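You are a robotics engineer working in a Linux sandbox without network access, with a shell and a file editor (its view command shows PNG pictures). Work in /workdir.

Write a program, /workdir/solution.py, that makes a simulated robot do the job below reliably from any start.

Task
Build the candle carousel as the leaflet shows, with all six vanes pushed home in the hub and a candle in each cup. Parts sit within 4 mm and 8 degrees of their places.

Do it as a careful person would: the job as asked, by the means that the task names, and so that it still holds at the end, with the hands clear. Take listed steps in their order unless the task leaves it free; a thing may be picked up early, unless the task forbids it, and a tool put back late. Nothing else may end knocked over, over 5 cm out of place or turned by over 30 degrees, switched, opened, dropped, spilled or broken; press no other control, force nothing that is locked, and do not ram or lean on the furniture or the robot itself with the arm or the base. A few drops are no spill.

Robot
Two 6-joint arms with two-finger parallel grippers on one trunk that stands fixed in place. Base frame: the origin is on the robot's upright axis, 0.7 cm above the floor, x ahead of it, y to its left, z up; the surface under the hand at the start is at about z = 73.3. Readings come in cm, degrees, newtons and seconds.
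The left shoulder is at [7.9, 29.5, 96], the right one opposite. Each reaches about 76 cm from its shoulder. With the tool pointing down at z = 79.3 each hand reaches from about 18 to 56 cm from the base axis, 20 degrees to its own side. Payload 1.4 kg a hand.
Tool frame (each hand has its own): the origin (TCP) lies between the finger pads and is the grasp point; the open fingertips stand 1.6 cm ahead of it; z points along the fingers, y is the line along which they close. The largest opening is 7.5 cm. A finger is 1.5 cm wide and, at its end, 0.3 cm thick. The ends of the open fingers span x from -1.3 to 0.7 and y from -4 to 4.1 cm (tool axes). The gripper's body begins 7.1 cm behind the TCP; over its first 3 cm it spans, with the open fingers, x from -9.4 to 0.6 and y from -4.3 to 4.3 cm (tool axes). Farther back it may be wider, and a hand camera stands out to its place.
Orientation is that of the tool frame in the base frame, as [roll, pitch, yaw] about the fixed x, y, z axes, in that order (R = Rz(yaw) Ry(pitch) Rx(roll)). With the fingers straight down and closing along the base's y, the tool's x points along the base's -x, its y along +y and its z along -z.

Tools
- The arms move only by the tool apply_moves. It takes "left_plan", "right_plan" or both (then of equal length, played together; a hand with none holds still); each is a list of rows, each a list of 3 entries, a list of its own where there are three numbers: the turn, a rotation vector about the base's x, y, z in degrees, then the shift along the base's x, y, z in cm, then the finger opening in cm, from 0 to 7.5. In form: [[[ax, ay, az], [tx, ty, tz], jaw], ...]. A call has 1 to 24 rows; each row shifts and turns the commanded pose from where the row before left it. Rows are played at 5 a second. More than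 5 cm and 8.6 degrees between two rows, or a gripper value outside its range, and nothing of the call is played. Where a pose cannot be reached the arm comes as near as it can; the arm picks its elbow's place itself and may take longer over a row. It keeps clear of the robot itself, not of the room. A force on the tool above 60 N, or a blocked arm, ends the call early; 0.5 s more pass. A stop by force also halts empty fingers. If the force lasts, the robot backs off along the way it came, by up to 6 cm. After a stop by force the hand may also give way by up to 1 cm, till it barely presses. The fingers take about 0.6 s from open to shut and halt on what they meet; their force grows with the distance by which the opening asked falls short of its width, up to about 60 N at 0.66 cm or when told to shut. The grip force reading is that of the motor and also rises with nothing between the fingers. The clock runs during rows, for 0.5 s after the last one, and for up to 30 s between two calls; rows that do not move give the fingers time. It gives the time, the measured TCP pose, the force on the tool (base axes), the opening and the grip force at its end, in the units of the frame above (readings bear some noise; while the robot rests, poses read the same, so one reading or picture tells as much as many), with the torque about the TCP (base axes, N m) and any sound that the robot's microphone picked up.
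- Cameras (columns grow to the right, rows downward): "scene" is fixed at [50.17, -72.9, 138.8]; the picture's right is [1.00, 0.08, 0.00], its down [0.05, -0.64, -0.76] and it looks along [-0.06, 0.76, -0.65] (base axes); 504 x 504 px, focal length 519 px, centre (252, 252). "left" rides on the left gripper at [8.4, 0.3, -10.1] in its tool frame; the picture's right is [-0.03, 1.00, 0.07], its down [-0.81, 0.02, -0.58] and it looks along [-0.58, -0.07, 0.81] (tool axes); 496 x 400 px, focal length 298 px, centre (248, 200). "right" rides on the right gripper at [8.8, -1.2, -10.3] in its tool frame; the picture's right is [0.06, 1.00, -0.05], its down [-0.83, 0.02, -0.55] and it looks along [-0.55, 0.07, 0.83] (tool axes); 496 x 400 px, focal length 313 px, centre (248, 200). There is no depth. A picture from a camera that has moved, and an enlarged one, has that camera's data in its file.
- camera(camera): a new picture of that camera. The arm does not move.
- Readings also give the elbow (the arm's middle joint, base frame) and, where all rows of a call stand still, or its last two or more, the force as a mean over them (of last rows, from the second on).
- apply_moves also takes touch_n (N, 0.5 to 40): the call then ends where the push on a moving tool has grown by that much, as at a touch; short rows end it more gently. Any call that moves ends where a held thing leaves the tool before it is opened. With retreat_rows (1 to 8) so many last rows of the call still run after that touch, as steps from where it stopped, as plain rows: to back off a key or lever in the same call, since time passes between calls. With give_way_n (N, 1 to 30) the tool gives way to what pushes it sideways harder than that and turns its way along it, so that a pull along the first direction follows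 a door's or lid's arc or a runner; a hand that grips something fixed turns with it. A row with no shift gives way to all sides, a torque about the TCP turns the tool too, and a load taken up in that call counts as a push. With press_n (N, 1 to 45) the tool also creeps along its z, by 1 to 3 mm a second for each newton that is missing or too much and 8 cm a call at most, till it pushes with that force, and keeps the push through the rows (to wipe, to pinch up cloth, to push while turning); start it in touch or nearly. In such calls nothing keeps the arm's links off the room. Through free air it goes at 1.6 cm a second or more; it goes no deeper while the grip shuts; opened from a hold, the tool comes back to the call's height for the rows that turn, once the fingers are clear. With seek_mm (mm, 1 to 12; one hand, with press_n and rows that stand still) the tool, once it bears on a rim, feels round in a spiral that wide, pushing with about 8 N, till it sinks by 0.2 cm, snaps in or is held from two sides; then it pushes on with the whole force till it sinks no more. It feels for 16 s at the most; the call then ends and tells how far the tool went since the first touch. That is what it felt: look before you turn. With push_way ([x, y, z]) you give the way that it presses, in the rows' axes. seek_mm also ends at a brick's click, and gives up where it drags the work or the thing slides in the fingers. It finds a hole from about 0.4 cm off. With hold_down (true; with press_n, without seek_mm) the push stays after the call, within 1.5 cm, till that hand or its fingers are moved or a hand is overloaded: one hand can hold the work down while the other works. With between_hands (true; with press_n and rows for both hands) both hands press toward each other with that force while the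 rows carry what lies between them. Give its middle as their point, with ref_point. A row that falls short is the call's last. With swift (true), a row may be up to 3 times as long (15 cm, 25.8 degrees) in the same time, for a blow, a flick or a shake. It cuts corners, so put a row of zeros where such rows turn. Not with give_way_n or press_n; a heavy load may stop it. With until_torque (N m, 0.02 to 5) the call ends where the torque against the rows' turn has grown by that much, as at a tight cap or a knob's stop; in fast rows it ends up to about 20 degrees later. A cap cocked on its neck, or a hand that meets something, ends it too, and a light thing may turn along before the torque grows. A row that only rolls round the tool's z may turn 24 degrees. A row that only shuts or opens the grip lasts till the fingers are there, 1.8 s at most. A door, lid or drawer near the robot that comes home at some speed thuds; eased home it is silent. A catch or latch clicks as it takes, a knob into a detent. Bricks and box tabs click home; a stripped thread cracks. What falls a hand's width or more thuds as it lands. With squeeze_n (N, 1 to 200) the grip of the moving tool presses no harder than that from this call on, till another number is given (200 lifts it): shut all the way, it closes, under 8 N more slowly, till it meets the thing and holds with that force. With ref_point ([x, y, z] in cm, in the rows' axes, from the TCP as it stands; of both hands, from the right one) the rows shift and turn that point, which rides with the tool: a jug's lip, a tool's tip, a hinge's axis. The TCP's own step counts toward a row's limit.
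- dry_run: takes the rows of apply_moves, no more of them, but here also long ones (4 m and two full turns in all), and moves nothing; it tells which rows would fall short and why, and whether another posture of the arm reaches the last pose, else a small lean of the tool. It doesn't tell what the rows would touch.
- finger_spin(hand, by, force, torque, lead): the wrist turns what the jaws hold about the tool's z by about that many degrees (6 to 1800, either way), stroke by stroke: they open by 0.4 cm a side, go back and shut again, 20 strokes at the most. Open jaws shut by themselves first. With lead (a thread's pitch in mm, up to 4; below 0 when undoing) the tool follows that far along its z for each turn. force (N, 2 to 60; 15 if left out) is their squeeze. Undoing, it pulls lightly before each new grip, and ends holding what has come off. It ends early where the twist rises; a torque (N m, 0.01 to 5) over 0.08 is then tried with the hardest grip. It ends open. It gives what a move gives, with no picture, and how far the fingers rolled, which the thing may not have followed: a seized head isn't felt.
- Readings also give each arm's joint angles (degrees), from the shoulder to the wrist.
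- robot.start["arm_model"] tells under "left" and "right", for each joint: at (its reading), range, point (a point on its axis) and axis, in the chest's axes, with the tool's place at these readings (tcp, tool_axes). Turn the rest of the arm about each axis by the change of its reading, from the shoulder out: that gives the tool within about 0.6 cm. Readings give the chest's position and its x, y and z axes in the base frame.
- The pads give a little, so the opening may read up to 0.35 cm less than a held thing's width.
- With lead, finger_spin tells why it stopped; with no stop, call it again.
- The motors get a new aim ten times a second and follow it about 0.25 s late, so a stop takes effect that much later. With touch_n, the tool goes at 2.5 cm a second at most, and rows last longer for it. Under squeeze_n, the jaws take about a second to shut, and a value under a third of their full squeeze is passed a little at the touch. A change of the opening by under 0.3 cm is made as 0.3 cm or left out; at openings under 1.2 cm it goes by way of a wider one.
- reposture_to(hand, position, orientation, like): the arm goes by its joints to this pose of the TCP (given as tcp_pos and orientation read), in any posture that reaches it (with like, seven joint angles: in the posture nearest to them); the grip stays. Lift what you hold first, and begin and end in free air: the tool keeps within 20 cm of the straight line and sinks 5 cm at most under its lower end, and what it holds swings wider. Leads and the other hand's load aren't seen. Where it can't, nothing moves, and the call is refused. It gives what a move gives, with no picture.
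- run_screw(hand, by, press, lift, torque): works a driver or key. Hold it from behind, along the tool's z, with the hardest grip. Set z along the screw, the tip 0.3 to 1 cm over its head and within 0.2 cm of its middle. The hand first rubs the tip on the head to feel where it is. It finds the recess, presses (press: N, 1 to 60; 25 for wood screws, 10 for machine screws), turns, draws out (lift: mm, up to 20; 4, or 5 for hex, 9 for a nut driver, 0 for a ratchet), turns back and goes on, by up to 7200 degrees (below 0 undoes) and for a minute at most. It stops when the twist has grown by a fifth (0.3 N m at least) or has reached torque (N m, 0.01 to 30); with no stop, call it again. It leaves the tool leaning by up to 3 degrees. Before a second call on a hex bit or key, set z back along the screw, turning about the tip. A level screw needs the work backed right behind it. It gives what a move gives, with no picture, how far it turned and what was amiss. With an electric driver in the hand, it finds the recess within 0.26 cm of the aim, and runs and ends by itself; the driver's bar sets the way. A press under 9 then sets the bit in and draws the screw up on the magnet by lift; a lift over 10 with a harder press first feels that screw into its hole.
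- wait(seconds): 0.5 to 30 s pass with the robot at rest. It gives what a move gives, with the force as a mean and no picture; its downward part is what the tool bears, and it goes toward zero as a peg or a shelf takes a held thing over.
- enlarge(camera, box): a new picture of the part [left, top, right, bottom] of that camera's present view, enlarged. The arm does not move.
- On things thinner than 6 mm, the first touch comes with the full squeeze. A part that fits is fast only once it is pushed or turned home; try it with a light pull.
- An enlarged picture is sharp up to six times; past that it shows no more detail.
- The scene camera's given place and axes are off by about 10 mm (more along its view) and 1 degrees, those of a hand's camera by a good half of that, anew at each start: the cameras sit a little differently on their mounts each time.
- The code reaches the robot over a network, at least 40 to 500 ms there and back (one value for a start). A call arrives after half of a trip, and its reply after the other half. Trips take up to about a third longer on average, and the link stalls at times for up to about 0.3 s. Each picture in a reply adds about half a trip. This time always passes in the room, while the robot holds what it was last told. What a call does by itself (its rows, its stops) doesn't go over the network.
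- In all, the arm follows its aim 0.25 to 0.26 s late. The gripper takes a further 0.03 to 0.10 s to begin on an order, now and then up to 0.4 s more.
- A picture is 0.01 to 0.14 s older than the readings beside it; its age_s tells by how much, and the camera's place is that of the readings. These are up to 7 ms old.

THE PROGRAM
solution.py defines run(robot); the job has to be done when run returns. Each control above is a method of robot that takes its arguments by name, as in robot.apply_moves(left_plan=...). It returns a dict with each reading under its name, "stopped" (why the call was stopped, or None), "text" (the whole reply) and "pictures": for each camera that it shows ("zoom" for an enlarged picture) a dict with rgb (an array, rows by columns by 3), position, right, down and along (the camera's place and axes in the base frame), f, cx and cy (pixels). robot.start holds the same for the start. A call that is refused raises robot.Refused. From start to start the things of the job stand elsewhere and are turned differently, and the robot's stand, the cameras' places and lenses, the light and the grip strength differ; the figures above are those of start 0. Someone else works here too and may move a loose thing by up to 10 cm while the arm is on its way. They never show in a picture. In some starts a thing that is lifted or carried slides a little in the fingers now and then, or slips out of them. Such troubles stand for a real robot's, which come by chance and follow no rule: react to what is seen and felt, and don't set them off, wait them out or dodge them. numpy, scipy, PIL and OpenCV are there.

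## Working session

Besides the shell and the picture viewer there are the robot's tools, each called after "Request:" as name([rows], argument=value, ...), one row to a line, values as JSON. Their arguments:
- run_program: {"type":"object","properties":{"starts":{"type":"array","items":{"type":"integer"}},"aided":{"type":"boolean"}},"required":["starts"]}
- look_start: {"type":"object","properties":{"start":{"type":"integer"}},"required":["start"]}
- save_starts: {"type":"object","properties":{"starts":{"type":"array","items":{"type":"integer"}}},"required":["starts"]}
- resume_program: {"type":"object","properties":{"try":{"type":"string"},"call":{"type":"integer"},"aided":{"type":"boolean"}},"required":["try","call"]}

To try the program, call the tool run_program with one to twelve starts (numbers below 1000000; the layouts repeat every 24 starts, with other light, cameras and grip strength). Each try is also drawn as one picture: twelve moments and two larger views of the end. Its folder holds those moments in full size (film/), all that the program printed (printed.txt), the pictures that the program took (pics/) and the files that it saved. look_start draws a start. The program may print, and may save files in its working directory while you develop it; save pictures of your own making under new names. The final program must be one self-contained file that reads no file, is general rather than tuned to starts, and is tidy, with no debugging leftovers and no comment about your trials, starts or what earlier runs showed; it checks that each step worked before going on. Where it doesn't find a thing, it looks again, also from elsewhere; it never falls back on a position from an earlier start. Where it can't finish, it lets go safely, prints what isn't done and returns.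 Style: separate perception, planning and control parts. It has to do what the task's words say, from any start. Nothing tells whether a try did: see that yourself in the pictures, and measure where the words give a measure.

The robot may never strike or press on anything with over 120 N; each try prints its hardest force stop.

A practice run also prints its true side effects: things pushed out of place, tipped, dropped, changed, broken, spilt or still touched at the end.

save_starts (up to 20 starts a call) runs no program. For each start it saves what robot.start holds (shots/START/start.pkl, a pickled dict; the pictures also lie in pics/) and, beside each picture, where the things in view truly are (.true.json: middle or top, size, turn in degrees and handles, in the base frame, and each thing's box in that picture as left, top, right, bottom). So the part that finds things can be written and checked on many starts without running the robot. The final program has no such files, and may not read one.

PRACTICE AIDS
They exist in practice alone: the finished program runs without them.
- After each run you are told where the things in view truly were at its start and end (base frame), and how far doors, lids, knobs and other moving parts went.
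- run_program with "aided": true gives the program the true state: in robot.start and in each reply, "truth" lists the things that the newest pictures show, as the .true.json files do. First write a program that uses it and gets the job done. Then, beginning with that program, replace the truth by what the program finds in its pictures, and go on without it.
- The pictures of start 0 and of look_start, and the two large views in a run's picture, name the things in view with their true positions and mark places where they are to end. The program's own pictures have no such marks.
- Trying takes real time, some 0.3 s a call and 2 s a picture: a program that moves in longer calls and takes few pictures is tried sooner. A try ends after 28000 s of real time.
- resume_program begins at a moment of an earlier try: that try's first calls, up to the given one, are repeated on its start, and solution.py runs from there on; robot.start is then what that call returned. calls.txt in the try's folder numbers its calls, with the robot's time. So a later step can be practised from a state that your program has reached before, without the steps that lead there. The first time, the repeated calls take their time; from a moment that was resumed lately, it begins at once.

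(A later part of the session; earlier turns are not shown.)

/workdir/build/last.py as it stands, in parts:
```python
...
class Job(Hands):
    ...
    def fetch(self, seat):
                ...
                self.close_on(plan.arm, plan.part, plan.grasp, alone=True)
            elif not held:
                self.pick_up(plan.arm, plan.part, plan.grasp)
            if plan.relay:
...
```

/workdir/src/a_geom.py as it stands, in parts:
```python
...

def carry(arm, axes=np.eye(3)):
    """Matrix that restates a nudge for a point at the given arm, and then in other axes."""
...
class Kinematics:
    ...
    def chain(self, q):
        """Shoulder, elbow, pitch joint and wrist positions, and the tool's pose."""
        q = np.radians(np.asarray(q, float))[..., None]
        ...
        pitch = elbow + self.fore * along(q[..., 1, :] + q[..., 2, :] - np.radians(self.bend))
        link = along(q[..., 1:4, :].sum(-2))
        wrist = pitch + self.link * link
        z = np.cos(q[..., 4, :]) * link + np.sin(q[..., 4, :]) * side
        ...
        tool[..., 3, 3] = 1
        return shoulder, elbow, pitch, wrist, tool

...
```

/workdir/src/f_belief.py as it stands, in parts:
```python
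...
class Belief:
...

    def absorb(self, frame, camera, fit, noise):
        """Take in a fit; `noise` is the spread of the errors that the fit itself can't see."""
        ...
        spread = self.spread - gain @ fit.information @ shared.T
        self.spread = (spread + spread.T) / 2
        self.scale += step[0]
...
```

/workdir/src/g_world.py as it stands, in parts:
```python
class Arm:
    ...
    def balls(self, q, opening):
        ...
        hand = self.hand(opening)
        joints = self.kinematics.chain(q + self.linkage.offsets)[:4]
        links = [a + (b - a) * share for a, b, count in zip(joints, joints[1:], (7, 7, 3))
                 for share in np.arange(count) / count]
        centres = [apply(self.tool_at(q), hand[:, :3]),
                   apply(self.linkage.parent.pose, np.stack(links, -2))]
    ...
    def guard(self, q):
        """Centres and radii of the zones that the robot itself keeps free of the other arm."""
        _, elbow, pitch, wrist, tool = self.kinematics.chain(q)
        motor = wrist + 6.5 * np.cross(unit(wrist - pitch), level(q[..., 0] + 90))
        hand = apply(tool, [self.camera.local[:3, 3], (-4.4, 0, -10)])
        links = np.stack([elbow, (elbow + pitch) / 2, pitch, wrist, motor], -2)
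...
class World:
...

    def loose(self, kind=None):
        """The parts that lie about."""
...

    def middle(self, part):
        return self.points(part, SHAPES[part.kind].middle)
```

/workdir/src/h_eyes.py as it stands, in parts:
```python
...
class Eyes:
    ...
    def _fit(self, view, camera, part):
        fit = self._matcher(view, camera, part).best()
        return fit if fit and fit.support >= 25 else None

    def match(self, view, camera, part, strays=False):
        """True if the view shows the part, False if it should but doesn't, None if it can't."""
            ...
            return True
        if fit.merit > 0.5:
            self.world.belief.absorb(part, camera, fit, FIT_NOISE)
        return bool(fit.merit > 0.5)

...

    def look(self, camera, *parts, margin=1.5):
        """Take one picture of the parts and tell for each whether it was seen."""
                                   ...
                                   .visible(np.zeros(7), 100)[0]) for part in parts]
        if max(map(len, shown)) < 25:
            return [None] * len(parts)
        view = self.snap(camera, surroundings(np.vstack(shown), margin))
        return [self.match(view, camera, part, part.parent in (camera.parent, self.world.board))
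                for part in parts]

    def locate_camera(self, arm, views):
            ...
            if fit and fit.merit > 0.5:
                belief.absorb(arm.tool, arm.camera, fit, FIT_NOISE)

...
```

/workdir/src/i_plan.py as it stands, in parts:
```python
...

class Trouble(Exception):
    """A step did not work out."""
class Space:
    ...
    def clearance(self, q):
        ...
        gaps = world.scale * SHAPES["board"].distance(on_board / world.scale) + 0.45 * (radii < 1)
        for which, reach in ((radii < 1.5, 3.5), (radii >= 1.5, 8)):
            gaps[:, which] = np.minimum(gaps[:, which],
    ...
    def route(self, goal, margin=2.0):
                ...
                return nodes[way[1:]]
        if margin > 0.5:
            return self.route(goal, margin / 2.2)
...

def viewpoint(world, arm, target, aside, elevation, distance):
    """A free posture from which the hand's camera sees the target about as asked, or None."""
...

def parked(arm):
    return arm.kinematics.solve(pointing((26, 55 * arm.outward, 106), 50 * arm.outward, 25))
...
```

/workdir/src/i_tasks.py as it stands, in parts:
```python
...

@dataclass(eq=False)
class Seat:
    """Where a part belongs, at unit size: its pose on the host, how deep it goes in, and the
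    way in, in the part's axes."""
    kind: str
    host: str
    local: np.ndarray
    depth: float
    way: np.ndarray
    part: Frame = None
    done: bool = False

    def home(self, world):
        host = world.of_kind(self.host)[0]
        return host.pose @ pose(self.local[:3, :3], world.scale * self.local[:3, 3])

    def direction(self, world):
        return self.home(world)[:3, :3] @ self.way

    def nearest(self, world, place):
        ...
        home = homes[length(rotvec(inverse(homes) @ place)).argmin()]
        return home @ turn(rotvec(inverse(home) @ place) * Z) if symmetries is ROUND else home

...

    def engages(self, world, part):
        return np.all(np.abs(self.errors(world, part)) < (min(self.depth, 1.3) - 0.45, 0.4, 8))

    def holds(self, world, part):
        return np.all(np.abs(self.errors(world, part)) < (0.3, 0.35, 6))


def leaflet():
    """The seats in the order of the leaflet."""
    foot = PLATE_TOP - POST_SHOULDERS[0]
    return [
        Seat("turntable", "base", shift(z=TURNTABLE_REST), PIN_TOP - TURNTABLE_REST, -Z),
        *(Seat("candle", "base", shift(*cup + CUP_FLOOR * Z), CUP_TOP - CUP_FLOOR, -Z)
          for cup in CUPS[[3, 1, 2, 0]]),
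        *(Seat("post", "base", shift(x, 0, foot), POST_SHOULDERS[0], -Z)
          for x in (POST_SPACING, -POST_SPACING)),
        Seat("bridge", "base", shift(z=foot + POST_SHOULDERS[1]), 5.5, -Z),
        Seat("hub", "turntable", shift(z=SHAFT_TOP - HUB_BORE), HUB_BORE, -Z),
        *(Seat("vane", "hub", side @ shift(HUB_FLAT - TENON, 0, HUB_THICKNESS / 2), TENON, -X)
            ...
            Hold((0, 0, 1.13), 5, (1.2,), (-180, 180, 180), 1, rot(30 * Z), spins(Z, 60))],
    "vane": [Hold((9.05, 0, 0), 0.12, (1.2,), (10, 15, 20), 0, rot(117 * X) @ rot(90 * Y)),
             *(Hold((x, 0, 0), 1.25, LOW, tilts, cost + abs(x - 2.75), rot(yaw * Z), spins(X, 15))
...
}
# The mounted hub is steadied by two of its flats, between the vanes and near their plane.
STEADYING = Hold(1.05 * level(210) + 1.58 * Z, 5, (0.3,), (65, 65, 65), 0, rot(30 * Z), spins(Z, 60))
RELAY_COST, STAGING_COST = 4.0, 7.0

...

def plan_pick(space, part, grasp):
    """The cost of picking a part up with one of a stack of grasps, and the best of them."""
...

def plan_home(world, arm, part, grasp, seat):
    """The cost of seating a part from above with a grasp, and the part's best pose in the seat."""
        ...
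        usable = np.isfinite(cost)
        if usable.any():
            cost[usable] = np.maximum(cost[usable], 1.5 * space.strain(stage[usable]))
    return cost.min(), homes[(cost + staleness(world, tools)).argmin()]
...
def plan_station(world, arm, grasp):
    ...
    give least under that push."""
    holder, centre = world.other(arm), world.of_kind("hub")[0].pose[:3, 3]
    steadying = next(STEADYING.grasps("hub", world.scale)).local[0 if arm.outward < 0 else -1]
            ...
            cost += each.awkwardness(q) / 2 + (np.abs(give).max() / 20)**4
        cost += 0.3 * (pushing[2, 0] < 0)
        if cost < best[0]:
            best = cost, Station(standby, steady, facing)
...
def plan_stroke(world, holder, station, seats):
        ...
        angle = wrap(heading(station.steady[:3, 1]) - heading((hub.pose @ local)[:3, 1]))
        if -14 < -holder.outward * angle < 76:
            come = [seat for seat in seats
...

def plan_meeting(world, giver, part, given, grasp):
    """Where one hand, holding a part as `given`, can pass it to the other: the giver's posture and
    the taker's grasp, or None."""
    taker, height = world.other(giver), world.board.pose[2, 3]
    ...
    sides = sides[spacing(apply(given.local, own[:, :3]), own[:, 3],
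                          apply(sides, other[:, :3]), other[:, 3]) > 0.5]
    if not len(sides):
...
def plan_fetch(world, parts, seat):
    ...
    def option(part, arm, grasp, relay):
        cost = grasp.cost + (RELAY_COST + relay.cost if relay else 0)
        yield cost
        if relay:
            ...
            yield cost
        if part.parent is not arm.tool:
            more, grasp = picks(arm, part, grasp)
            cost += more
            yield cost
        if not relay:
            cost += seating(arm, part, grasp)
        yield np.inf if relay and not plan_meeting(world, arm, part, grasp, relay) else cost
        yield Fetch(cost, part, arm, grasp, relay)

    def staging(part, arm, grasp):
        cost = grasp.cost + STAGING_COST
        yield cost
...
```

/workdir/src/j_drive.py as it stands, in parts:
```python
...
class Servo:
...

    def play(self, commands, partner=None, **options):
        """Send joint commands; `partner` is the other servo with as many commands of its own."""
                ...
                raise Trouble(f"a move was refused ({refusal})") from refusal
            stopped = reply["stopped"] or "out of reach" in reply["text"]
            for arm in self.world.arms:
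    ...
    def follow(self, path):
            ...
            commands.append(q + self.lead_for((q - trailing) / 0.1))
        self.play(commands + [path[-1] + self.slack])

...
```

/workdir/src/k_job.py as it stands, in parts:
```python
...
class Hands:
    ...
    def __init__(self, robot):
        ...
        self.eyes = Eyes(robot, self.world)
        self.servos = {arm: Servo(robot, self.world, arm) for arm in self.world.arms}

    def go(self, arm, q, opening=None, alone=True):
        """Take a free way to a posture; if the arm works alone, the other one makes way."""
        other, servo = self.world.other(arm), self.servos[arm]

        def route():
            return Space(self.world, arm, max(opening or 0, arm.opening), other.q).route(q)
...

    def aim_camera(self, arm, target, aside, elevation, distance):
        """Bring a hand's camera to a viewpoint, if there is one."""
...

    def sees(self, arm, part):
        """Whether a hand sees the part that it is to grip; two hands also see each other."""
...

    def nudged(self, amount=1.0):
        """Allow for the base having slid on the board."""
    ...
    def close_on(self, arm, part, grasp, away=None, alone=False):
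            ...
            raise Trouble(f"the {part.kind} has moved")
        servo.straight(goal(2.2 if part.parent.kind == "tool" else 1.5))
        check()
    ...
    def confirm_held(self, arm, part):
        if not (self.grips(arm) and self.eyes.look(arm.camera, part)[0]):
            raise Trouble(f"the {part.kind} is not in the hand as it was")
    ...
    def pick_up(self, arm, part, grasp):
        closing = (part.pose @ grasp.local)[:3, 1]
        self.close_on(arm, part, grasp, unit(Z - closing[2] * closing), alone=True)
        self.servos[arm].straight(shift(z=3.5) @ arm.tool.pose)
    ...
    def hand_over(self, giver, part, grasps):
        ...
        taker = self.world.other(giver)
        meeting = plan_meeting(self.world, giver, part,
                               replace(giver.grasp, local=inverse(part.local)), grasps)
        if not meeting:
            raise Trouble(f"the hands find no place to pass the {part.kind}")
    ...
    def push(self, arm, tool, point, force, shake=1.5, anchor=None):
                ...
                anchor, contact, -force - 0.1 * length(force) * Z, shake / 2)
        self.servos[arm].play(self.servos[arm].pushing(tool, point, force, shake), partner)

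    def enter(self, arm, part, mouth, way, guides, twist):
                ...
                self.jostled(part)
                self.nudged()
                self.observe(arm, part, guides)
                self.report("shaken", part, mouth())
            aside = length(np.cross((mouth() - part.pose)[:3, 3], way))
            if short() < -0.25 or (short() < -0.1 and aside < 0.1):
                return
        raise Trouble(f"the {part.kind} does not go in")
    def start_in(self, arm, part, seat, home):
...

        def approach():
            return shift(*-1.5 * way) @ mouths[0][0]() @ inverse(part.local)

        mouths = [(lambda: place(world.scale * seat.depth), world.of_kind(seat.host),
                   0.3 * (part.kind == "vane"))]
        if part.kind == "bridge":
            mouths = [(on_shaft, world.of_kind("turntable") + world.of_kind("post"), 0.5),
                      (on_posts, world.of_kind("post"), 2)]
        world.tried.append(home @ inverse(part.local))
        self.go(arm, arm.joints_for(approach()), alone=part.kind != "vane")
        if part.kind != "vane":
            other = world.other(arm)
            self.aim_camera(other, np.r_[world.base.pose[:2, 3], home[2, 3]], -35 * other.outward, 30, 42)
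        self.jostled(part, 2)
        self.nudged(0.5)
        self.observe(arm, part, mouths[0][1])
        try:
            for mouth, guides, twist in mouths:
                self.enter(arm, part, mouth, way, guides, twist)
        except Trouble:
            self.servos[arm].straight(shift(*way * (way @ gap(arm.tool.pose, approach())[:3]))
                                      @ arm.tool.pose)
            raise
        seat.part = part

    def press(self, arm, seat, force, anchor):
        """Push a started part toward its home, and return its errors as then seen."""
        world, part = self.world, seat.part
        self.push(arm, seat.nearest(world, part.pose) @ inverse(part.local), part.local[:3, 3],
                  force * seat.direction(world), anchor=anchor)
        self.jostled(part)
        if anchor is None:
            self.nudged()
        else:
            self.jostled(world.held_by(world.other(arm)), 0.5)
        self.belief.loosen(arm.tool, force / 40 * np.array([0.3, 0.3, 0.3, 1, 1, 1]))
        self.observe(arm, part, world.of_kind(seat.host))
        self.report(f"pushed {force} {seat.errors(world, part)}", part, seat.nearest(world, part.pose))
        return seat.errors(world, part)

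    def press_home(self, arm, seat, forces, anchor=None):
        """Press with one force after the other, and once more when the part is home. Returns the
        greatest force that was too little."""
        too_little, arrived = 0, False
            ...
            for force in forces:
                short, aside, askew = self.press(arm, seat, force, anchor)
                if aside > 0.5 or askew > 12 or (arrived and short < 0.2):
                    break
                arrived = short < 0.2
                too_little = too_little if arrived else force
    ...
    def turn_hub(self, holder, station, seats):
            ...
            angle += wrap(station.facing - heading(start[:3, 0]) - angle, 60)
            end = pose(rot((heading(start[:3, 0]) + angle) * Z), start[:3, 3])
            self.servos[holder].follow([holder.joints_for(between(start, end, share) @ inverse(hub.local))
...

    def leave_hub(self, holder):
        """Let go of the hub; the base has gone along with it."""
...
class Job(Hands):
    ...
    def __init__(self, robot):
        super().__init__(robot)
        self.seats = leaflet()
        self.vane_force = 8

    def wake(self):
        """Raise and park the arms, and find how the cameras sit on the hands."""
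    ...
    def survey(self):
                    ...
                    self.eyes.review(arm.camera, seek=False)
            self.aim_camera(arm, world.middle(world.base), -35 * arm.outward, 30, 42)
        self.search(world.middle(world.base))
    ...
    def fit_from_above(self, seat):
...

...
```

```bash
cd /workdir; cp -r src src_030; cat > /tmp/e.py <<'E'
exec(open('/workdir/tools/sub.py').read())
# --- geometry: knee and motor
sub('src/a_geom.py','''"""Shoulder, elbow, pitch joint and wrist positions, and the tool's pose."""''',
 '''"""Shoulder, elbow, forearm's root, pitch joint, wrist and its motor, and the tool's pose."""''')
sub('src/a_geom.py','''        link = along(q[..., 1:4, :].sum(-2))
''','''        root = pitch - self.fore * np.cos(np.radians(self.bend)) * along(q[..., 1:3, :].sum(-2))
        link = along(q[..., 1:4, :].sum(-2))
''')
sub('src/a_geom.py','return shoulder, elbow, pitch, wrist, tool','return shoulder, elbow, root, pitch, wrist, wrist - 6.5 * neutral, tool')
sub('src/g_world.py','''        joints = self.kinematics.chain(q + self.linkage.offsets)[:4]
        links = [a + (b - a) * share for a, b, count in zip(joints, joints[1:], (7, 7, 3))
                 for share in np.arange(count) / count]
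''','''        joints = self.kinematics.chain(q + self.linkage.offsets)
        links = [b + (a - b) * share for a, b, count in zip(joints, joints[1:], (7, 1, 7, 2, 1))
                 for share in np.arange(count) / count]
''')
sub('src/g_world.py','''        _, elbow, pitch, wrist, tool = self.kinematics.chain(q)
        motor = wrist + 6.5 * np.cross(unit(wrist - pitch), level(q[..., 0] + 90))
''','''        _, elbow, _, pitch, wrist, motor, tool = self.kinematics.chain(q)
''')
sub('src/g_world.py','''    def middle(self, part):
        return self.points(part, SHAPES[part.kind].middle)
''','''    def middle(self, part):
        return self.points(part, SHAPES[part.kind].middle)

    def screens(self, frame, spot, eyes):
        """For each eye, whether a part or a tool stands between it and a spot, or nearly so."""
        (shape, scale), inward = self.model(frame), inverse(frame.pose)
        return shape.hides(apply(inward, eyes) / scale, apply(inward, spot) / scale, 0.6)
''')
sub('src/g_world.py','''    def loose(self, kind=None):''','''    def the(self, kind):
        return self.of_kind(kind)[0]

    def loose(self, kind=None):''')
# --- belief
cut('src/f_belief.py','    def absorb(','        self.spread = (spread + spread.T)','''    def absorb(self, frame, seen_from, information, pull, noise=0):
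        """Take in a finding on a frame's pose in another frame, given in information form;
        `noise` is the spread of further errors that the finding knows nothing of."""
        slopes = self.slopes(frame, seen_from)
        shared = self.spread @ slopes.T
        gain = shared @ np.linalg.inv(np.eye(7) + information @ (slopes @ shared + noise))
        step = gain @ pull
        spread = self.spread - gain @ information @ shared.T
''')
# --- eyes
p='src/h_eyes.py'
sub(p,'''        return fit if fit and fit.support >= 25 else None

    def match(self, view, camera, part, strays=False):''','''        return fit if fit and fit.support >= (12 if part.parent is camera.parent else 25) else None

    def _accept(self, camera, part, fit):
        self.world.belief.absorb(part, camera, fit.information, fit.pull, FIT_NOISE)

    def match(self, view, camera, part, strays=False, least=0.5):''')
sub(p,'''        if fit.merit > 0.5:
            self.world.belief.absorb(part, camera, fit, FIT_NOISE)
        return bool(fit.merit > 0.5)''','''        if fit.merit > least:
            self._accept(camera, part, fit)
        return bool(fit.merit > least)''')
sub(p,'''            belief.absorb(part, camera, fit, FIT_NOISE)
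        return fit is not None''','''            self._accept(camera, part, fit)
        return fit is not None''')
sub(p,'belief.absorb(arm.tool, arm.camera, fit, FIT_NOISE)','self._accept(arm.camera, arm.tool, fit)')
sub(p,'def look(self, camera, *parts, margin=1.5):','def look(self, camera, *parts, margin=1.5, least=0.5):')
sub(p,'if max(map(len, shown)) < 25:','if max(map(len, shown)) < 12:')
sub(p,'''        return [self.match(view, camera, part, part.parent in (camera.parent, self.world.board))
                for part in parts]''','''        unfixed = camera.parent, self.world.board
        return [self.match(view, camera, part, part.parent in unfixed, least) for part in parts]''')
# --- planning
p='src/i_plan.py'
sub(p,'''class Trouble(Exception):''','''TRUNK_RADIUS = 6.0


class Trouble(Exception):''')
sub(p,'''        for which, reach in ((radii < 1.5''','''        gaps = np.minimum(gaps, length(centres[..., :2]) - TRUNK_RADIUS)
        for which, reach in ((radii < 1.5''')
sub(p,'if margin > 0.5:','if margin > 0.25:')
cut(p,'def viewpoint(','def parked(','''def viewpoint(world, arm, target, aside, elevation, distance, spots=(), screens=()):
    """A free posture from which the hand's camera sees the target about as asked, if possible
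    with none of the screens before any of the spots; or None."""
    changes = block((0, -15, 15, -35, 35), (0, -10, 10, -22, 22), (0, -5, 5, 11, 18))
    tools, eye = [], arm.camera.local[:3, 3]
    for yaw, down, far in changes + (arm.bearing(target) + aside, elevation, distance):
        sight = pointing(target, yaw, 90 - down)[:3, 2]
        tools.append(pointing(target - far * sight, yaw, 66 - down) @ shift(*-eye))
    tools, space = np.array(tools), Space(world, arm, 7.5, world.other(arm).q)
    cost = space.strain(tools, 2.0) + length(changes / (15, 10, 5))
    for spot in spots:
        cost += 2 * np.any([world.screens(frame, spot, apply(tools, eye)) for frame in screens], 0)
    return arm.joints_for(tools[cost.argmin()]) if np.isfinite(cost.min()) else None


''')
p='src/i_tasks.py'
cut(p,'@dataclass(eq=False)\nclass Seat','    def direction(','''@dataclass(eq=False)
class Seat:
    """Where a part belongs, at unit size: its pose on the host, how deep it goes in, the way in
    (in the part's axes), the kind of part that locks it there, and how far it can sway."""
    kind: str
    host: str
    local: np.ndarray
    depth: float
    way: np.ndarray
    lock: str = None
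    sway: float = 0.03
    part: Frame = None
    presses: int = 0
    done: bool = False

    def home(self, world):
        return world.the(self.host).pose @ pose(self.local[:3, :3], world.scale * self.local[:3, 3])

''')
cut(p,'    def engages(','def leaflet(','''    def engages(self, world, part):
        return np.all(np.abs(self.errors(world, part)) < (min(self.depth, 1.3) - 0.2, 1.2, 15))

    def holds(self, world):
        return np.all(self.errors(world, self.part) < (0.3, 0.3 + 2 * self.sway, 7))

    def confine(self, world):
        """Take into the estimate that a part in the seat can only slide along its way in."""
        host, way = world.the(self.host), self.local[:3, :3] @ self.way
        across = np.eye(3) - np.outer(way, way)
        weights = block_diag(across / self.sway, across / 2.5)
        slopes = weights @ np.c_[np.eye(6), np.r_[-self.local[:3, 3], 0, 0, 0]]
        error = gap(*inverse(host.pose) @ [self.part.pose, self.nearest(world, self.part.pose)])
        world.belief.absorb(self.part, host, slopes.T @ slopes, slopes.T @ weights @ error)


''')
sub(p,'''Seat("turntable", "base", shift(z=TURNTABLE_REST), PIN_TOP - TURNTABLE_REST, -Z),''','''Seat("turntable", "base", shift(z=TURNTABLE_REST), PIN_TOP - TURNTABLE_REST, -Z, "bridge"),''')
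sub(p,'POST_SHOULDERS[0], -Z)','POST_SHOULDERS[0], -Z, "bridge")')
sub(p,'5.5, -Z)','5.5, -Z, "hub", 0.4)')
sub(p,'HUB_BORE, -Z)','HUB_BORE, -Z, "vane")')
cut(p,'    "vane": [Hold((9.05','}\n# The mounted','''    "vane": [Hold((9.4, 0, 0), 0.12, (1.2,), (5, 15, 25), 0, rot(117 * X) @ rot(90 * Y)),
             *(Hold((x, 0, 0), 1.25, LOW, tilts, cost, rot(yaw * Z), spins(X, 15))
               for x, yaw, tilts, cost in (
                   (2.3, 180, (-25, 5, 15), 0), (1.8, 180, (-25, 5, 20), 0.4),
                   (2.75, 180, (-25, 0, 10), 0.8), (2.3, 0, (10, 15, 60), 0.5),
                   (1.8, 0, (0, 15, 60), 0.8), (2.75, 0, (30, 30, 60), 1)))],
''')
cut(p,'def plan_pick(','def plan_home(','''def overhead(tools):
    """The direction nearest to straight up that lies between the fingers."""
    return unit(Z - tools[..., 2, 1:2] * tools[..., :3, 1])


def plan_pick(space, part, grasp):
    """The cost of picking a part up with one of a stack of grasps, and the best of them."""
    arm, tools = space.arm, part.pose @ grasp.local
    cost = 12 * tools[:, 2, 1]**2 + arm.awkwardness(arm.joints_for(shift(z=5) @ tools)) / 4
    cost = np.where(cost < 5, cost + staleness(space.world, tools), np.inf)
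    if part.kind == "vane":
        cost += 8 * (grasp.local[:, 1, 1] * grasp.local[:, 2, 1])**2  # across the stem's corners
    strain = np.zeros(len(tools))
    for height in (0, 2.5, 5, 9):
        usable, above = np.isfinite(cost + strain), tools.copy()
        above[:, :3, 3] += height * overhead(tools)
        strain[usable] = np.maximum(strain[usable], space.strain(above[usable], 0.2) / (1 + height / 5))
    cost += strain
    return cost.min(), replace(grasp, local=grasp.local[cost.argmin()])


''')
sub(p,'''        if usable.any():
            cost[usable] = np.maximum(cost[usable], 1.5 * space.strain(stage[usable]))''','''        cost[usable] = np.maximum(cost[usable], 1.5 * space.strain(stage[usable]))''')
sub(p,'world.of_kind("hub")[0]','world.the("hub")',0)
sub(p,'''def plan_meeting(world, giver, part, given, grasp):
    """Where one hand, holding a part as `given`, can pass it to the other: the giver's posture and
    the taker's grasp, or None."""''','''def plan_meeting(world, giver, part, given, grasp, margin):
    """Where one hand, holding a part as `given`, can pass it to the other with a margin between
    them: the giver's posture and the taker's grasp, or None."""''')
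sub(p,'other[:, 3]) > 0.5]','other[:, 3]) > margin]')
sub(p,'''        cost = grasp.cost + (RELAY_COST + relay.cost if relay else 0)
        yield cost''','''        held = part.parent is arm.tool
        cost = grasp.cost + (RELAY_COST + relay.cost if relay else 0)
        if part.kind == "vane":  # the nearest come first, since mounted vanes will overhang them
            cost += 0.8 * min(length(gap(part.pose, world.base.pose)[:2]), 26)
        yield cost''')
sub(p,'''        if part.parent is not arm.tool:
            more''','''        if not held:
            more''')
sub(p,'''        if not relay:
            cost += seating(arm, part, grasp)
        yield np.inf if relay and not plan_meeting(world, arm, part, grasp, relay) else cost
''','''        if not relay:
            cost += seating(arm, part, grasp)
        elif not plan_meeting(world, arm, part, grasp, relay, 1.0):
            yield cost + 3
            cost += 3 if plan_meeting(world, arm, part, grasp, relay, 0.3) else np.inf
        yield cost
''')
E
python /tmp/e.py; grep -n 'of_kind("[a-z]*")\[0\]\|of_kind(seat.host)\[0\]' src/*.py | wc -l
```

```text
6
```

```bash
cd /workdir; cat > /tmp/e.py <<'E'
exec(open('/workdir/tools/sub.py').read())
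import re
p='src/i_tasks.py'
sub(p,'''        return home @ turn(rotvec(inverse(home) @ place) * Z) if symmetries is ROUND else home''','''        return spun_like(home, place) if symmetries is ROUND else home''')
sub('src/a_geom.py','def carry(arm','''def spun_like(p, other):
    """A pose turned about its own z to agree with a similar one."""
    return p @ turn(rotvec(inverse(p) @ other) * Z)


def carry(arm''')
p='src/j_drive.py'
cut(p,'    def play(','            stopped = reply','''    def play(self, commands, partner=None, rehearse=False, **options):
        """Send joint commands; `partner` is the other servo with as many commands of its own."""
        plans = [(self, commands)] + [partner] * bool(partner)
        for first in range(0, len(commands), 24):
            sent = {servo: servo.sent for servo, _ in plans}
            rows = {f"{servo.arm.side}_plan": servo.rows(plan[first:first + 24])
                    for servo, plan in plans}
            try:
                if rehearse and "fall short" in self.robot.dry_run(**rows)["text"]:
                    raise Trouble("it would fall short")
                reply = self.robot.apply_moves(**rows, **options)
            except (Trouble, self.robot.Refused) as reason:
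                for servo in sent:
                    servo.sent = sent[servo]
                raise Trouble(f"a move can't be made ({reason})") from reason
''')
sub(p,'self.play(commands + [path[-1] + self.slack])','self.play(commands + [path[-1] + self.slack], rehearse=True)')
p='src/k_job.py'
s=open('/workdir/'+p).read(); s=re.sub(r'of_kind\(([^)]*)\)\[0\]',r'the(\1)',s); open('/workdir/'+p,'w').write(s)
sub(p,'''        self.servos = {arm: Servo(robot, self.world, arm) for arm in self.world.arms}
''','''        self.servos = {arm: Servo(robot, self.world, arm) for arm in self.world.arms}
        self.seats = leaflet()

    @property
    def hub_seat(self):
        return next(seat for seat in self.seats if seat.kind == "hub")
''')
sub(p,'''        self.seats = leaflet()
        self.vane_force = 8
''','''        self.vane_force = 8
        self.straightenings = 0
''')
cut(p,'    def aim_camera(','    def sees(','''    def aim_camera(self, arm, *wanted):
        """Bring a hand's camera to a viewpoint, if there is one."""
        q = viewpoint(self.world, arm, *wanted)
        if q is not None and travel(q - arm.q) > 4:
            self.go(arm, q, None if self.world.held_by(arm) else 7.5, alone=False)
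        return q is not None

    def watch_carousel(self, arm, height, *sights):
        target = np.r_[self.world.base.pose[:2, 3], height]
        self.aim_camera(arm, target, -35 * arm.outward, 30, 42, *sights)

    def observe(self, arm, part, guides):
        """See from two sides how a part stands to those that it is to meet."""
        things = [*guides, part]
        seen = [self.eyes.look(camera, *things, margin=0.7)
                for camera in (arm.camera, self.world.other(arm).camera)]
        if not (seen[0][-1] and seen[1][-1]):
            seen.append([found or None for found in
                         self.eyes.look(self.world.overview, *things, margin=0.7, least=0.68)])
        for thing, sightings in zip(things, zip(*seen)):
            thing.astray = False in sightings and True not in sightings
        if part.astray or all(guide.astray for guide in guides):
            raise Trouble(f"the {part.kind} or its seat is not where it should be")

''')
cut(p,'    def nudged(','        servo.straight(goal(2.2','''    def nudged(self, amount=1.0, touched=()):
        """Allow for the base having slid on the board, and for touched parts to lean on it."""
        self.belief.loosen(self.world.base, amount * np.array((0.2, 0.2, 0, 0, 0, 1)))
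        for part in touched:
            if part.parent is self.world.base:
                self.belief.loosen(part, amount * np.array((0, 0, 0, 1, 1, 0)))

    def close_on(self, arm, part, grasp, away=None, alone=False):
        """Come at a part from the direction `away`, or else along the fingers, and grip it."""
        servo, place, planned = self.servos[arm], part.pose, part.pose @ grasp.local
        away = -planned[:3, 2] if away is None else away
        all_round_alike = SYMMETRIES[part.kind] is ROUND and grasp.hold.facing is None

        def goal(back=0.0):
            now = spun_like(part.pose, place) if all_round_alike else part.pose
            return shift(*back * away) @ now @ grasp.local

        def check():
            if not self.sees(arm, part):
                part.astray = True
                raise Trouble(f"the {part.kind} is not where it was")
            if alone and (length(gap(planned, goal()) / (1, 1, 1, 12, 12, 12)) > 1.3 or np.isinf(
                    Space(self.world, arm, grasp.opening, None, [part]).strain(goal()[None], 0.05))):
                raise Trouble(f"the {part.kind} has moved")

        self.world.tried.append(planned)
        if alone:
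            self.make_way(arm, arm.joints_for(planned))
        self.go(arm, arm.joints_for(goal(5)), grasp.opening, alone)
        self.belief.loosen(part, (0.3, 0.3, 0.1, 1, 1, 3), apply(part.local, SHAPES[part.kind].middle))
        check()
''')
sub(p,'if not (self.grips(arm) and self.eyes.look(arm.camera, part)[0]):','if not self.grips(arm) or self.eyes.look(arm.camera, part)[0] is False:')
sub(p,'''        closing = (part.pose @ grasp.local)[:3, 1]
        self.close_on(arm, part, grasp, unit(Z - closing[2] * closing), alone=True)''','''        self.close_on(arm, part, grasp, overhead(part.pose @ grasp.local), alone=True)''')
cut(p,'        meeting = plan_meeting(','        if not meeting','''        plan = partial(plan_meeting, self.world, giver, part,
                       replace(giver.grasp, local=inverse(part.local)), grasps)
        meeting = plan(1.0) or plan(0.3)
''')
sub(p,'''self.servos[arm].pushing(tool, point, force, shake), partner)''','''self.servos[arm].pushing(tool, point, force, shake), partner, force.any())''')
sub(p,'''                self.nudged()
                self.observe(arm, part, guides)''','''                self.nudged(1, guides)
                self.observe(arm, part, guides)''')
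sub(p,'''            if short() < -0.25 or (short() < -0.1 and aside < 0.1):
''','''            # A vane's tenon fits so tightly that it goes no farther than its bevel without force.
            most_short, most_aside = (0.15, 0.25) if part.kind == "vane" else (-0.1, 0.1)
            if short() < -0.25 or (short() < most_short and aside < most_aside):
''')
cut(p,'        def approach():','    def press_home(','''        mouths = [(lambda: place(world.scale * seat.depth), world.of_kind(seat.host),
                   0.3 * (part.kind == "vane"))]
        if part.kind == "bridge":
            mouths = [(on_shaft, world.of_kind("turntable") + world.of_kind("post"), 0.5),
                      (on_posts, world.of_kind("post"), 2)]
        mouth, guides, _ = mouths[0]
        world.tried.append(home @ inverse(part.local))
        self.go(arm, arm.joints_for(shift(*-1.5 * way) @ mouth() @ inverse(part.local)),
                alone=part.kind != "vane")
        if part.kind != "vane":
            screens = [each for each in (arm.tool, *world.parts) if each not in (part, *guides)]
            self.watch_carousel(world.other(arm), home[2, 3], (mouth()[:3, 3], part.pose[:3, 3]), screens)
        self.jostled(part, 2)
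        self.nudged(0.7, guides)
        self.observe(arm, part, guides)
        try:
            for mouth, guides, twist in mouths:
                self.enter(arm, part, mouth, way, guides, twist)
        except Trouble:
            self.draw_out(arm, part, seat)
            raise
        seat.part = part

    def draw_out(self, arm, part, seat):
        """Draw a part back from a seat that it has not entered; if it sticks, it has after all."""
        world, seat.part = self.world, None
        distance = world.scale * seat.depth + 1.5 - seat.errors(world, part)[0]
        self.servos[arm].straight(shift(*-distance * seat.direction(world)) @ arm.tool.pose)
        seat.part = part if seat.engages(world, part) else None

    def gauge(self, arm, seat):
        """The errors of a started part, as the cameras see them."""
        seat.confine(self.world)
        self.observe(arm, seat.part, self.world.of_kind(seat.host))
        return seat.errors(self.world, seat.part)

    def press(self, arm, seat, force, anchor):
        """Push a started part toward its home, and return its errors as then seen."""
        world, part = self.world, seat.part
        self.push(arm, seat.nearest(world, part.pose) @ inverse(part.local), part.local[:3, 3],
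                  force * seat.direction(world), anchor=anchor)
        self.jostled(part)
        if anchor is None:
            self.nudged(1, world.of_kind(seat.host))
        else:
            self.jostled(world.held_by(world.other(arm)), 0.5)
        self.belief.loosen(arm.tool, force / 40 * np.array([0.3, 0.3, 0.3, 1, 1, 1]))
        errors = self.gauge(arm, seat)
        self.report(f"pushed {force} {errors}", part, seat.nearest(world, part.pose))
        return errors

''')
cut(p,'                short, aside, askew = self.press','                arrived = short','''                short, _, askew = self.press(arm, seat, force, anchor)
                outside = force > 22 and not seat.engages(self.world, seat.part)
                if outside or askew > 12 or (arrived and short < 0.2):
                    break
''')
sub(p,'''            end = pose(rot((heading(start[:3, 0]) + angle) * Z), start[:3, 3])''','''            end = pose(rot((heading(start[:3, 0]) + angle) * Z), start[:3, 3] - self.lean())''')
cut(p,'    def leave_hub(','    def report(','''    def lean(self):
        """How far the hub stands beside the base's axis."""
        return gap(self.world.base.pose, self.world.the("hub").pose)[:3] * (1, 1, 0)

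    def leave_hub(self, holder):
        """Let go of the hub; the shaft has leant or the base has slid to go along with it."""
        turntable = self.world.the("turntable")
        self.nudged(2, [turntable])
        self.let_go(holder, self.hub_seat.part, turntable)
        self.hub_seat.confine(self.world)

''')
sub(p,'''            self.aim_camera(arm, world.middle(world.base), -35 * arm.outward, 30, 42)''','''            self.watch_carousel(arm, world.middle(world.base)[2])''')
sub(p,'''(2, 5, 9, 14, 20, 28))
        self.let_go(arm, part, world.the(seat.host))
        self.nudged(0.5)''','''(3, 9, 14, 20, 28))
        self.let_go(arm, part, world.the(seat.host))
        self.nudged(0.5, world.of_kind(seat.host))''')
sub(p,'''        self.vane_force = self.press_home(arm, seat, forces, holder.tool.pose)
''','''        too_little = self.press_home(arm, seat, forces, holder.tool.pose)
        if not seat.engages(world, seat.part):
            self.draw_out(arm, seat.part, seat)
            raise Trouble("the vane does not go in")
        self.vane_force = min(too_little, 26)
''')
cut(p,'    def verify(','    def empty_hands','''    def verify(self, arm, seat):
        """Check a part that has been let go; one that yields to no more pressing is left as it is."""
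        self.gauge(arm, seat)
        self.report(f"released {seat.errors(self.world, seat.part)}", seat.part, seat.nearest(self.world, seat.part.pose))
        seat.presses += 1
        seat.done = seat.holds(self.world) or seat.presses > 2
        if not seat.done:
            raise Trouble(f"the {seat.kind} is not home")

    def straighten(self):
        """Bring the hub over the base's middle, so that the shaft and the posts stand upright."""
        world, hub = self.world, self.hub_seat.part
        self.straightenings += 1
        arm = self.fetch(self.hub_seat)
        self.watch_carousel(world.other(arm), hub.pose[2, 3] - 10)
        for _ in range(4):
            self.jostled(hub, 0.5)
            self.nudged()
            self.observe(arm, hub, [world.base])
            upright = pose(rot(heading(hub.pose[:3, 0]) * Z), hub.pose[:3, 3] - self.lean())
            self.report("straightening", hub, upright)
            if length(self.lean()) < 0.1:
                break
            self.servos[arm].steer(upright @ inverse(hub.local), hub.local[:3, 3],
                                   np.diag([15, 15, 6, 0.4, 0.4, 0.2]))
        self.leave_hub(arm)

''')
cut(p,'    def trace(','    def build(','''    def trace(self, arm, part):
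        """See where a part is that has left a hand, be it in a seat."""
        world = self.world
        places = [seat.nearest(world, part.pose) for seat in self.seats if seat.kind == part.kind
                  and not seat.part and length(seat.errors(world, part)[:2]) < 7]
        part.astray = not self.eyes.regain(self.eyes.snap(arm.camera), arm.camera, part,
                                           [part.pose, *places])

    def free_hands(self):
        """Let go of all but a part that is being carried and is surely still held."""
        world = self.world
        for arm in sorted(world.arms, key=lambda arm: world.held_by(arm) in world.of_kind("hub")):
            part = world.held_by(arm)
            seat = next((seat for seat in self.seats if seat.part is part), None)
            if not part:
                if self.servos[arm].jaw == 0 or Space(world, arm, arm.opening, None).clearance(
                        arm.q[None])[0, 0] < 1.5:
                    self.back_off(arm)
            elif seat is self.hub_seat and seat.done:
                self.leave_hub(arm)
            elif seat:
                self.let_go(arm, part, world.the(seat.host))
                with suppress(Trouble):
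                    self.verify(arm, seat)
            elif not self.grips(arm):
                self.let_go(arm, part, world.board)
                self.trace(arm, part)
            else:
                part.astray = not self.eyes.find_in_hand(arm, part)
        for arm in world.arms:
            if world.held_by(arm) and world.held_by(arm).astray:
                self.put_down(arm, world.held_by(arm))

    def take_stock(self, thorough):
        """Find again what has moved or got lost."""
        world = self.world
        self.free_hands()
        near = world.middle(world.base)
        for part in world.loose():
            if part.astray:
                near = world.middle(part)
                world.forget(part)
        if self.eyes.find_base(world.overview) is False or thorough or any(
                part.astray for part in world.parts):
            self.inspect()
        self.search(near)
        due = self.next_seat()
        for seat in [seat for seat in self.seats if due and seat.kind == due.kind]:
            for part in world.loose(seat.kind):
                if not seat.part and seat.engages(world, part):
                    seat.part = part
                    self.belief.attach(part, world.the(seat.host))

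    def inspect(self):
        """Look the carousel over from both sides, and note which parts aren't home after all."""
        world, seats = self.world, [seat for seat in self.seats if seat.part]
        sightings = {seat: [False] * seat.part.astray for seat in seats}
        self.nudged()
        for seat in seats:
            self.belief.loosen(seat.part, (0.4, 0.4, 0.2, 1.5, 1.5, 1.5))
            seat.confine(world)
        for arm in world.arms:
            if not world.held_by(arm) and self.aim_camera(arm, world.points(world.base, 10 * Z),
                                                          -25 * arm.outward, 35, 40):
                self.eyes.find_base(arm.camera)
                view = self.eyes.snap(arm.camera, world.points(world.base, block((-9, 9), (-9, 9), (0, 21))))
                self.eyes.find_turns(view, arm.camera)
                for seat in seats:
                    sightings[seat].append(self.eyes.match(view, arm.camera, seat.part))
        for part in world.parts:
            part.astray = False
        for seat, seen in sightings.items():
            self.report(f"inspected {seen} {seat.errors(world, seat.part)}", seat.part, seat.part.pose)
            if any(other.kind == seat.lock for other in seats):
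                continue
            seat.done = seat.holds(world) or seat.presses > 2
            if seen.count(False) > 1 and not any(seen):
                world.forget(seat.part)
                seat.part, seat.done, seat.presses = None, False, 0

    def step(self):
        """Do the next thing that is to be done; False if all is done and has been checked."""
        if self.next_seat() is None:
            self.inspect()
        seat = self.next_seat()
        if seat:
            (self.fit_vane if seat.kind == "vane" else self.fit_from_above)(seat)
        elif length(self.lean()) > 0.25 and self.straightenings < 3:
            self.straighten()
        else:
            return False
        self.world.tried.clear()
        return True

''')
sub(p,'if not seat.done]\n    print','if not (seat.done and seat.holds(job.world))]\n    print')
# dev
p='tools/dev.py'
sub(p,'Job.vane_force=8','Job.vane_force=8; Job.straightenings=0')
sub(p,'''        G.last={'left_ft''','''        for a,b in zip(G.job.seats,leaflet()): a.lock,a.sway=b.lock,b.sway
        G.last={'left_ft''')
sub(p,'''            if k=='apply_moves':''','''            if k=='dry_run' and 'short' in r['text']: log('  TEXT dry',r['text'])
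            if k=='apply_moves':''')
E
python /tmp/e.py; tools/mk.sh 6000 exp/whole.py; timeout 200 python tools/pre.py; tools/mocks.sh 027_start7/ 027_start6/ 030_start15/274 030_start13/653
```

```text
missing [] [True, True, True] True
mount diff [ 0.01  0.   -0.02 -0.    0.    0.  ]
027_start7/ 8 Setback: the left arm does not reach. 1 ['vane', 'vane', 'vane', 'vane', 'vane', 'vane'] 1 rows 2534 pics 196 
027_start6/ 1 built 1 rows 5593 pics 346 
030_start15/274 1 built 1 rows 4281 pics 267 
030_start13/653 1 built 1 rows 3191 pics 178 
```

```bash
cd /workdir; ln -sfn /tmp/mock runs/mock; grep -m2 -B8 TROUBLE /tmp/mock/027_start7/log.txt | cut -c1-220; grep -h "PLAN" /tmp/mock/027_start6/log.txt /tmp/mock/030_start1[35]/log.txt | cut -d' ' -f4- | tr '\n' ';'
```

```text
352 18s    steer 0 True 0.4->0.4 [ 0.04 -0.02 -0.06 -0.05  0.03 -0.04]
352 18s    steer 0 True 0.4->0.4 [ 0.04 -0.02 -0.06 -0.05  0.03 -0.04]
352 18s   * tool grasping [-0.04  0.01  0.06  0.05 -0.03  0.04] base [-0.29  0.2 ] F [0, 0, 0] [0, 0, 0]
353 18s    grip 0 0.11990414841148035 0
354 18s    grip 2.85 2.8490015459529205 0
356 18s    glide left 1 [37.42 26.48 92.23] q [ 13.  35.  85.  82. -26. -44.] err [-0. -0.  0. -0. -0. -0.]
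358 19s    glide right 2 [39.99 -1.44 99.53] q [ 26.  15. 144. -72.  26.  67.] err [-0. -0. -0.  0.  0. -0.]
358 19s  TAKE left hub [49.81 11.73 95.9 ] cost 0.0 tilt 65 yaw -104 [-0.91 -0.53  1.58] [-0.01  0.    1.4 ]
358 19s TROUBLE the left arm does not reach ['step', 'fit_vane', 'turn_hub', '<lambda>', 'close_on', 'go', 'route', 'route']
358 19s CHECKPOINT stock
358 19s CHECKPOINT before vane
358 19s  PLAN 9.0 right relay None 0.1s
360 19s    glide right 1 [39.99 -1.44 99.53] q [ 26.  15. 144. -72.  26.  67.] err [-0. -0. -0.  0.  0. -0.]
360 19s  TAKE left hub [49.81 11.73 95.9 ] cost 0.0 tilt 65 yaw -104 [-0.91 -0.53  1.58] [-0.01  0.    1.4 ]
360 19s TROUBLE the left arm does not reach ['step', 'fit_vane', 'turn_hub', '<lambda>', 'close_on', 'go', 'route', 'route']
PLAN 0.1 left relay None 0.2s;PLAN 7.1 left relay None 8.0s;PLAN 1.2 right relay None 1.3s;PLAN 0.9 left relay None 0.7s;PLAN 0.7 left relay None 0.4s;PLAN 9.0 left relay None 1.9s;PLAN 0.5 left relay None 0.3s;PLAN 0.1 left relay None 0.1s;PLAN 11.0 left relay (-3.3, -0.4, 0.55) 3.3s;PLAN 2.2 left relay None 0.6s;PLAN 28.6 right relay (9.4, 0, 0) 4.1s;PLAN 34.2 right relay (9.4, 0, 0) 6.5s;PLAN 35.4 right relay (9.4, 0, 0) 6.0s;PLAN 36.7 right relay (9.4, 0, 0) 5.1s;PLAN 39.9 right relay (9.4, 0, 0) 4.6s;PLAN 41.2 right relay (9.4, 0, 0) 2.2s;PLAN 22.2 right relay (9.4, 0, 0) 2.7s;PLAN 26.1 right relay (9.4, 0, 0) 3.4s;PLAN 29.9 right relay (9.4, 0, 0) 3.1s;PLAN 29.9 right relay (9.4, 0, 0) 2.8s;PLAN 34.1 right relay (9.4, 0, 0) 4.3s;PLAN 34.3 right relay (9.4, 0, 0) 3.0s;PLAN 12.1 left relay None 2.0s;PLAN 0.1 left relay None 0.2s;PLAN 0.1 left relay None 0.1s;PLAN 3.8 left relay None 1.4s;PLAN 1.7 left relay None 0.5s;PLAN 29.4 right relay (9.4, 0, 0) 2.6s;PLAN 29.6 right relay (9.4, 0, 0) 2.3s;PLAN 29.8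 right relay (9.4, 0, 0) 2.1s;PLAN 33.6 right relay (9.4, 0, 0) 4.2s;PLAN 34.8 right relay (9.4, 0, 0) 3.5s;PLAN 35.0 right relay (9.4, 0, 0) 2.4s;
```

```bash
cd /workdir; cat > /tmp/e.py <<'E'
exec(open('/workdir/tools/sub.py').read())
p='src/i_tasks.py'
sub(p,'''        cost += 0.3 * (pushing[2, 0] < 0)
''','''        approaches = [turn(holder.outward * angle * Z, centre) @ steady @ shift(z=-5) for angle in STROKES]
        cost += holder.awkwardness(holder.joints_for(np.array(approaches))).max() / 2
        cost += 0.3 * (pushing[2, 0] < 0)
''')
sub(p,'if -14 < -holder.outward * angle < 76:','if STROKES[0] < -holder.outward * angle < STROKES[1]:')
sub(p,'RELAY_COST, STAGING','STROKES = (-14, 76)  # how far that hand can turn it in one go, backward and forward\nRELAY_COST, STAGING')
E
python /tmp/e.py; tools/mocks.sh 027_start7/ 027_start0/ 027_start4/ 027_start11/;  for s in 7 0 4 11; do grep -h "PLAN" /tmp/mock/027_start$s/log.txt | cut -d' ' -f4- | sed 's/relay //; s/None //;s/(9.4, 0, 0)/B/'| tr '\n' ';'; echo; done
```

```text
027_start0/ 8 Setback: there is no way to grasp a candle. 1 ['candle', 'post', 'post', 'bridge', 'hub', 'vane', 'vane', 'vane', 'vane', 'vane', 'vane'] 1 rows 959 pics 83 
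027_start4/ 8 Setback: there is no way to grasp a candle. 1 ['candle', 'post', 'post', 'bridge', 'hub', 'vane', 'vane', 'vane', 'vane', 'vane', 'vane'] 1 rows 5292 pics 181 
027_start7/ 8 Setback: there is no way to grasp a vane. 1 ['vane', 'vane'] 1 rows 4099 pics 288 
027_start11/ 1 built 1 rows 5555 pics 359 
PLAN 0.1 left 0.2s;PLAN 0.9 left 1.3s;PLAN 0.6 left 0.8s;PLAN 0.7 left 0.5s;PLAN 0.9 left 0.3s;PLAN 0.2 left 0.2s;PLAN 0.1 left 0.1s;PLAN 5.5 left 2.2s;PLAN 1.7 left 0.3s;PLAN 31.1 right B 3.5s;PLAN 31.1 right B 3.0s;PLAN 33.3 right B 3.5s;PLAN 45.7 right B 4.8s;
PLAN 0.2 left 0.2s;PLAN 2.1 left 1.8s;PLAN 1.0 left 0.6s;PLAN 1.7 left 0.4s;
PLAN 0.1 left 0.2s;PLAN 1.1 left 0.6s;PLAN 1.3 left 0.3s;PLAN 2.1 left 0.3s;
PLAN 0.2 left 0.2s;PLAN 3.9 right 1.6s;PLAN 4.5 left 0.8s;PLAN 10.0 left (0, 0, 3.3) 2.2s;PLAN 8.2 left (0, 0, 3.3) 1.7s;PLAN 0.7 left 0.2s;PLAN 0.1 left 0.1s;PLAN 9.3 left (-3.3, -0.4, 0.55) 3.2s;PLAN 2.3 left 0.5s;PLAN 22.4 right B 2.5s;PLAN 27.2 right B 2.9s;PLAN 35.2 right B 4.5s;PLAN 36.3 right B 3.9s;PLAN 37.3 right B 3.0s;PLAN 45.8 right B 1.9s;
```

```bash
cd /workdir; cat > /tmp/t.py <<'E'
exec(open('/workdir/tools/common.py').read())
for run in ('027_start0','027_start4'):
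    j=load(run); w=j.world
    print(run,' '.join('%s%s'%(p.kind[:2],w.middle(p).round(1)) for p in w.parts if p.kind!='vane'))
    for part in w.of_kind('candle'):
        out=[]
        for arm in w.arms:
            best=(np.inf,)
            for hold in HOLDS['candle']:
                for g in hold.grasps('candle',w.scale,(1.3,)):
                    c,gg=plan_pick(Space(w,arm,g.opening,None),part,g)
                    if c+g.cost<best[0]: T=part.pose@gg.local; best=(round(c+g.cost,1),round(angle_between(T[:3,2],-Z)),round(heading(T[:3,1])-90))
            out.append(best)
        print(w.middle(part),part.pose[2,2].round(1),out)
E
timeout 400 python /tmp/t.py; tools/sm.sh mock/027_start4 0 | cut -c1-300 | head -8
```

```text
027_start0 ba[49.5  6.6 75.8] tu[54.6 24.2 83.1] po[53.4 35.5 82.1] hu[36.1 26.  76.4] br[28.  27.1 73.9] ca[47.5 37.9 76.6] ca[42.1 38.4 76.6] ca[44.2 35.5 76.6] ca[28.7 48.6 73.6] po[52.9 41.1 82. ]
[47.52 37.86 76.58] 1.0 [(np.float64(3.2), 40, 22), (inf,)]
[42.08 38.35 76.55] 1.0 [(np.float64(3.0), 20, -32), (inf,)]
[44.23 35.53 76.56] 1.0 [(np.float64(3.0), 20, -33), (inf,)]
[28.72 48.58 73.56] 0.1 [(inf,), (inf,)]
027_start4 ba[45.5 14.3 76. ] tu[47.1 32.7 83.7] po[48.2 49.7 82.6] po[48.8 44.  82.7] hu[37.6 26.4 76.8] br[31.8 16.1 75. ] ca[41.4 40.9 77.1] ca[55.  48.7 76.2] ca[49.9 55.  76.6]
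[41.39 40.87 77.11] 1.0 [(np.float64(2.9), 25, -2), (inf,)]
[55.   48.72 76.21] 1.0 [(np.float64(3.1), 21, 71), (inf,)]
[49.86 54.97 76.62] 1.0 [(np.float64(3.0), 11, 37), (inf,)]

94 turntable;94 l:turntable [47 32 83.68] t20 y7;g0.5545748509588522;3N:-0.05;9N:-0.05;rel [-0.05 0. 0.13];
124 candle;124 l:candle [41 40 77.11] t15 y-38;g1.723135308545801;3N:-0.07;9N:-0.07;rel [-0.07 0. 0.01];
152 candle;152 l:candle [49 54 76.61] t11 y49;g1.7231853353326645;3N:-0.06;9N:-0.05;rel [-0.05 0. 0.01];
183 candle;183 l:candle [55. 48 76] t21 y71;g1.7232036713471066;3N:0.08;9N:0.08;rel [0.08 0. 0.01];
211 candle;211 TROUBLE there is no way to grasp a candle ;
275 candle;275 TROUBLE there is no way to grasp a candle ;
337 candle;337 TROUBLE there is no way to grasp a candle ;
```

```bash
cd /workdir; tools/sm.sh mock/027_start7 0 | cut -c1-150 | tail -13 | head -6; cat > /tmp/t.py <<'E'
exec(open('/workdir/tools/common.py').read())
for run in ('027_start7',):
    j=load(run); w=j.world
    print(run,w.base.pose[:3,3])
    for part in w.of_kind('vane'):
        out=[]
        for arm in w.arms[1:]:
          for hold in HOLDS['vane']:
            best=(np.inf,)
            for g in hold.grasps('vane',w.scale,(2.2,1.3)):
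                    c,gg=plan_pick(Space(w,arm,g.opening,None),part,g)
                    if c+g.cost<best[0]: T=part.pose@gg.local; best=(float(round(c+g.cost,1)),round(angle_between(T[:3,2],-Z)),round(heading(T[:3,1])-90))
            out.append(best)
        print(w.middle(part),heading(part.pose[:3,0]).round(),part.pose[2,0].round(2),out)
E
timeout 400 python /tmp/t.py
```

```text
327 vane;327 r:vane [39 -6 77.04] t21 y14;g1.2490015459529205;338 l:vane [38 14 89.52] t48 y11;g0.11990414841148035;350 r:hub [49 11 95.9] t65 y76;g4.
380 vane;380 r:vane [49 -21 76.93] t5 y-266;g1.2489884079318734;395 l:vane [41 -21 88.22] t81 y-78;g0.11990288716145983;414 r:hub [49 11 95.81] t65 y5
446 vane;446 r:vane [57 -20 76.88] t17 y-266;g1.2489279778699682;459 l:vane [41 -21 88.04] t80 y-104;g0.11989708587551695;480 r:hub [49 11 95.74] t65 
512 vane;512 r:vane [41 -26 75.95] t19 y79;g1.2489040758945087;527 l:vane [41 -22 87.76] t65 y-149;g0.11989479128587283;548 r:hub [49 11 95.66] t65 y5
580 vane;580 TROUBLE there is no way to grasp a vane ;
580 vane;580 TROUBLE there is no way to grasp a vane ;
027_start7 [49.6  11.34 75.07]
[39.86 -6.84 77.05] 14.0 -0.01 [(inf,), (inf,), (inf,), (inf,), (1.0, 21, 14), (1.2, 12, 14), (1.8, 35, 14)]
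[ 49.2  -21.12  76.94] -86.0 -0.0 [(inf,), (0.4, 5, -266), (0.8, 5, -266), (1.5, 1, -266), (1.4, 15, -86), (1.5, 10, -86), (3.6, 30, -86)]
[54.39 -1.87 75.7 ] -164.0 0.01 [(inf,), (inf,), (inf,), (inf,), (inf,), (inf,), (inf,)]
[ 65.94 -15.94  75.01] -121.0 0.04 [(inf,), (inf,), (inf,), (inf,), (inf,), (inf,), (inf,)]
[ 41.58 -26.66  75.96] -101.0 -0.0 [(inf,), (16.3, 17, 79), (inf,), (14.9, 19, 79), (inf,), (17.3, 17, -101), (inf,)]
[ 57.85 -20.45  76.89] -86.0 -0.0 [(inf,), (2.6, 17, -266), (3.0, 17, -266), (3.3, 17, -266), (3.8, 19, -86), (3.8, 17, -86), (6.0, 34, -86)]
```

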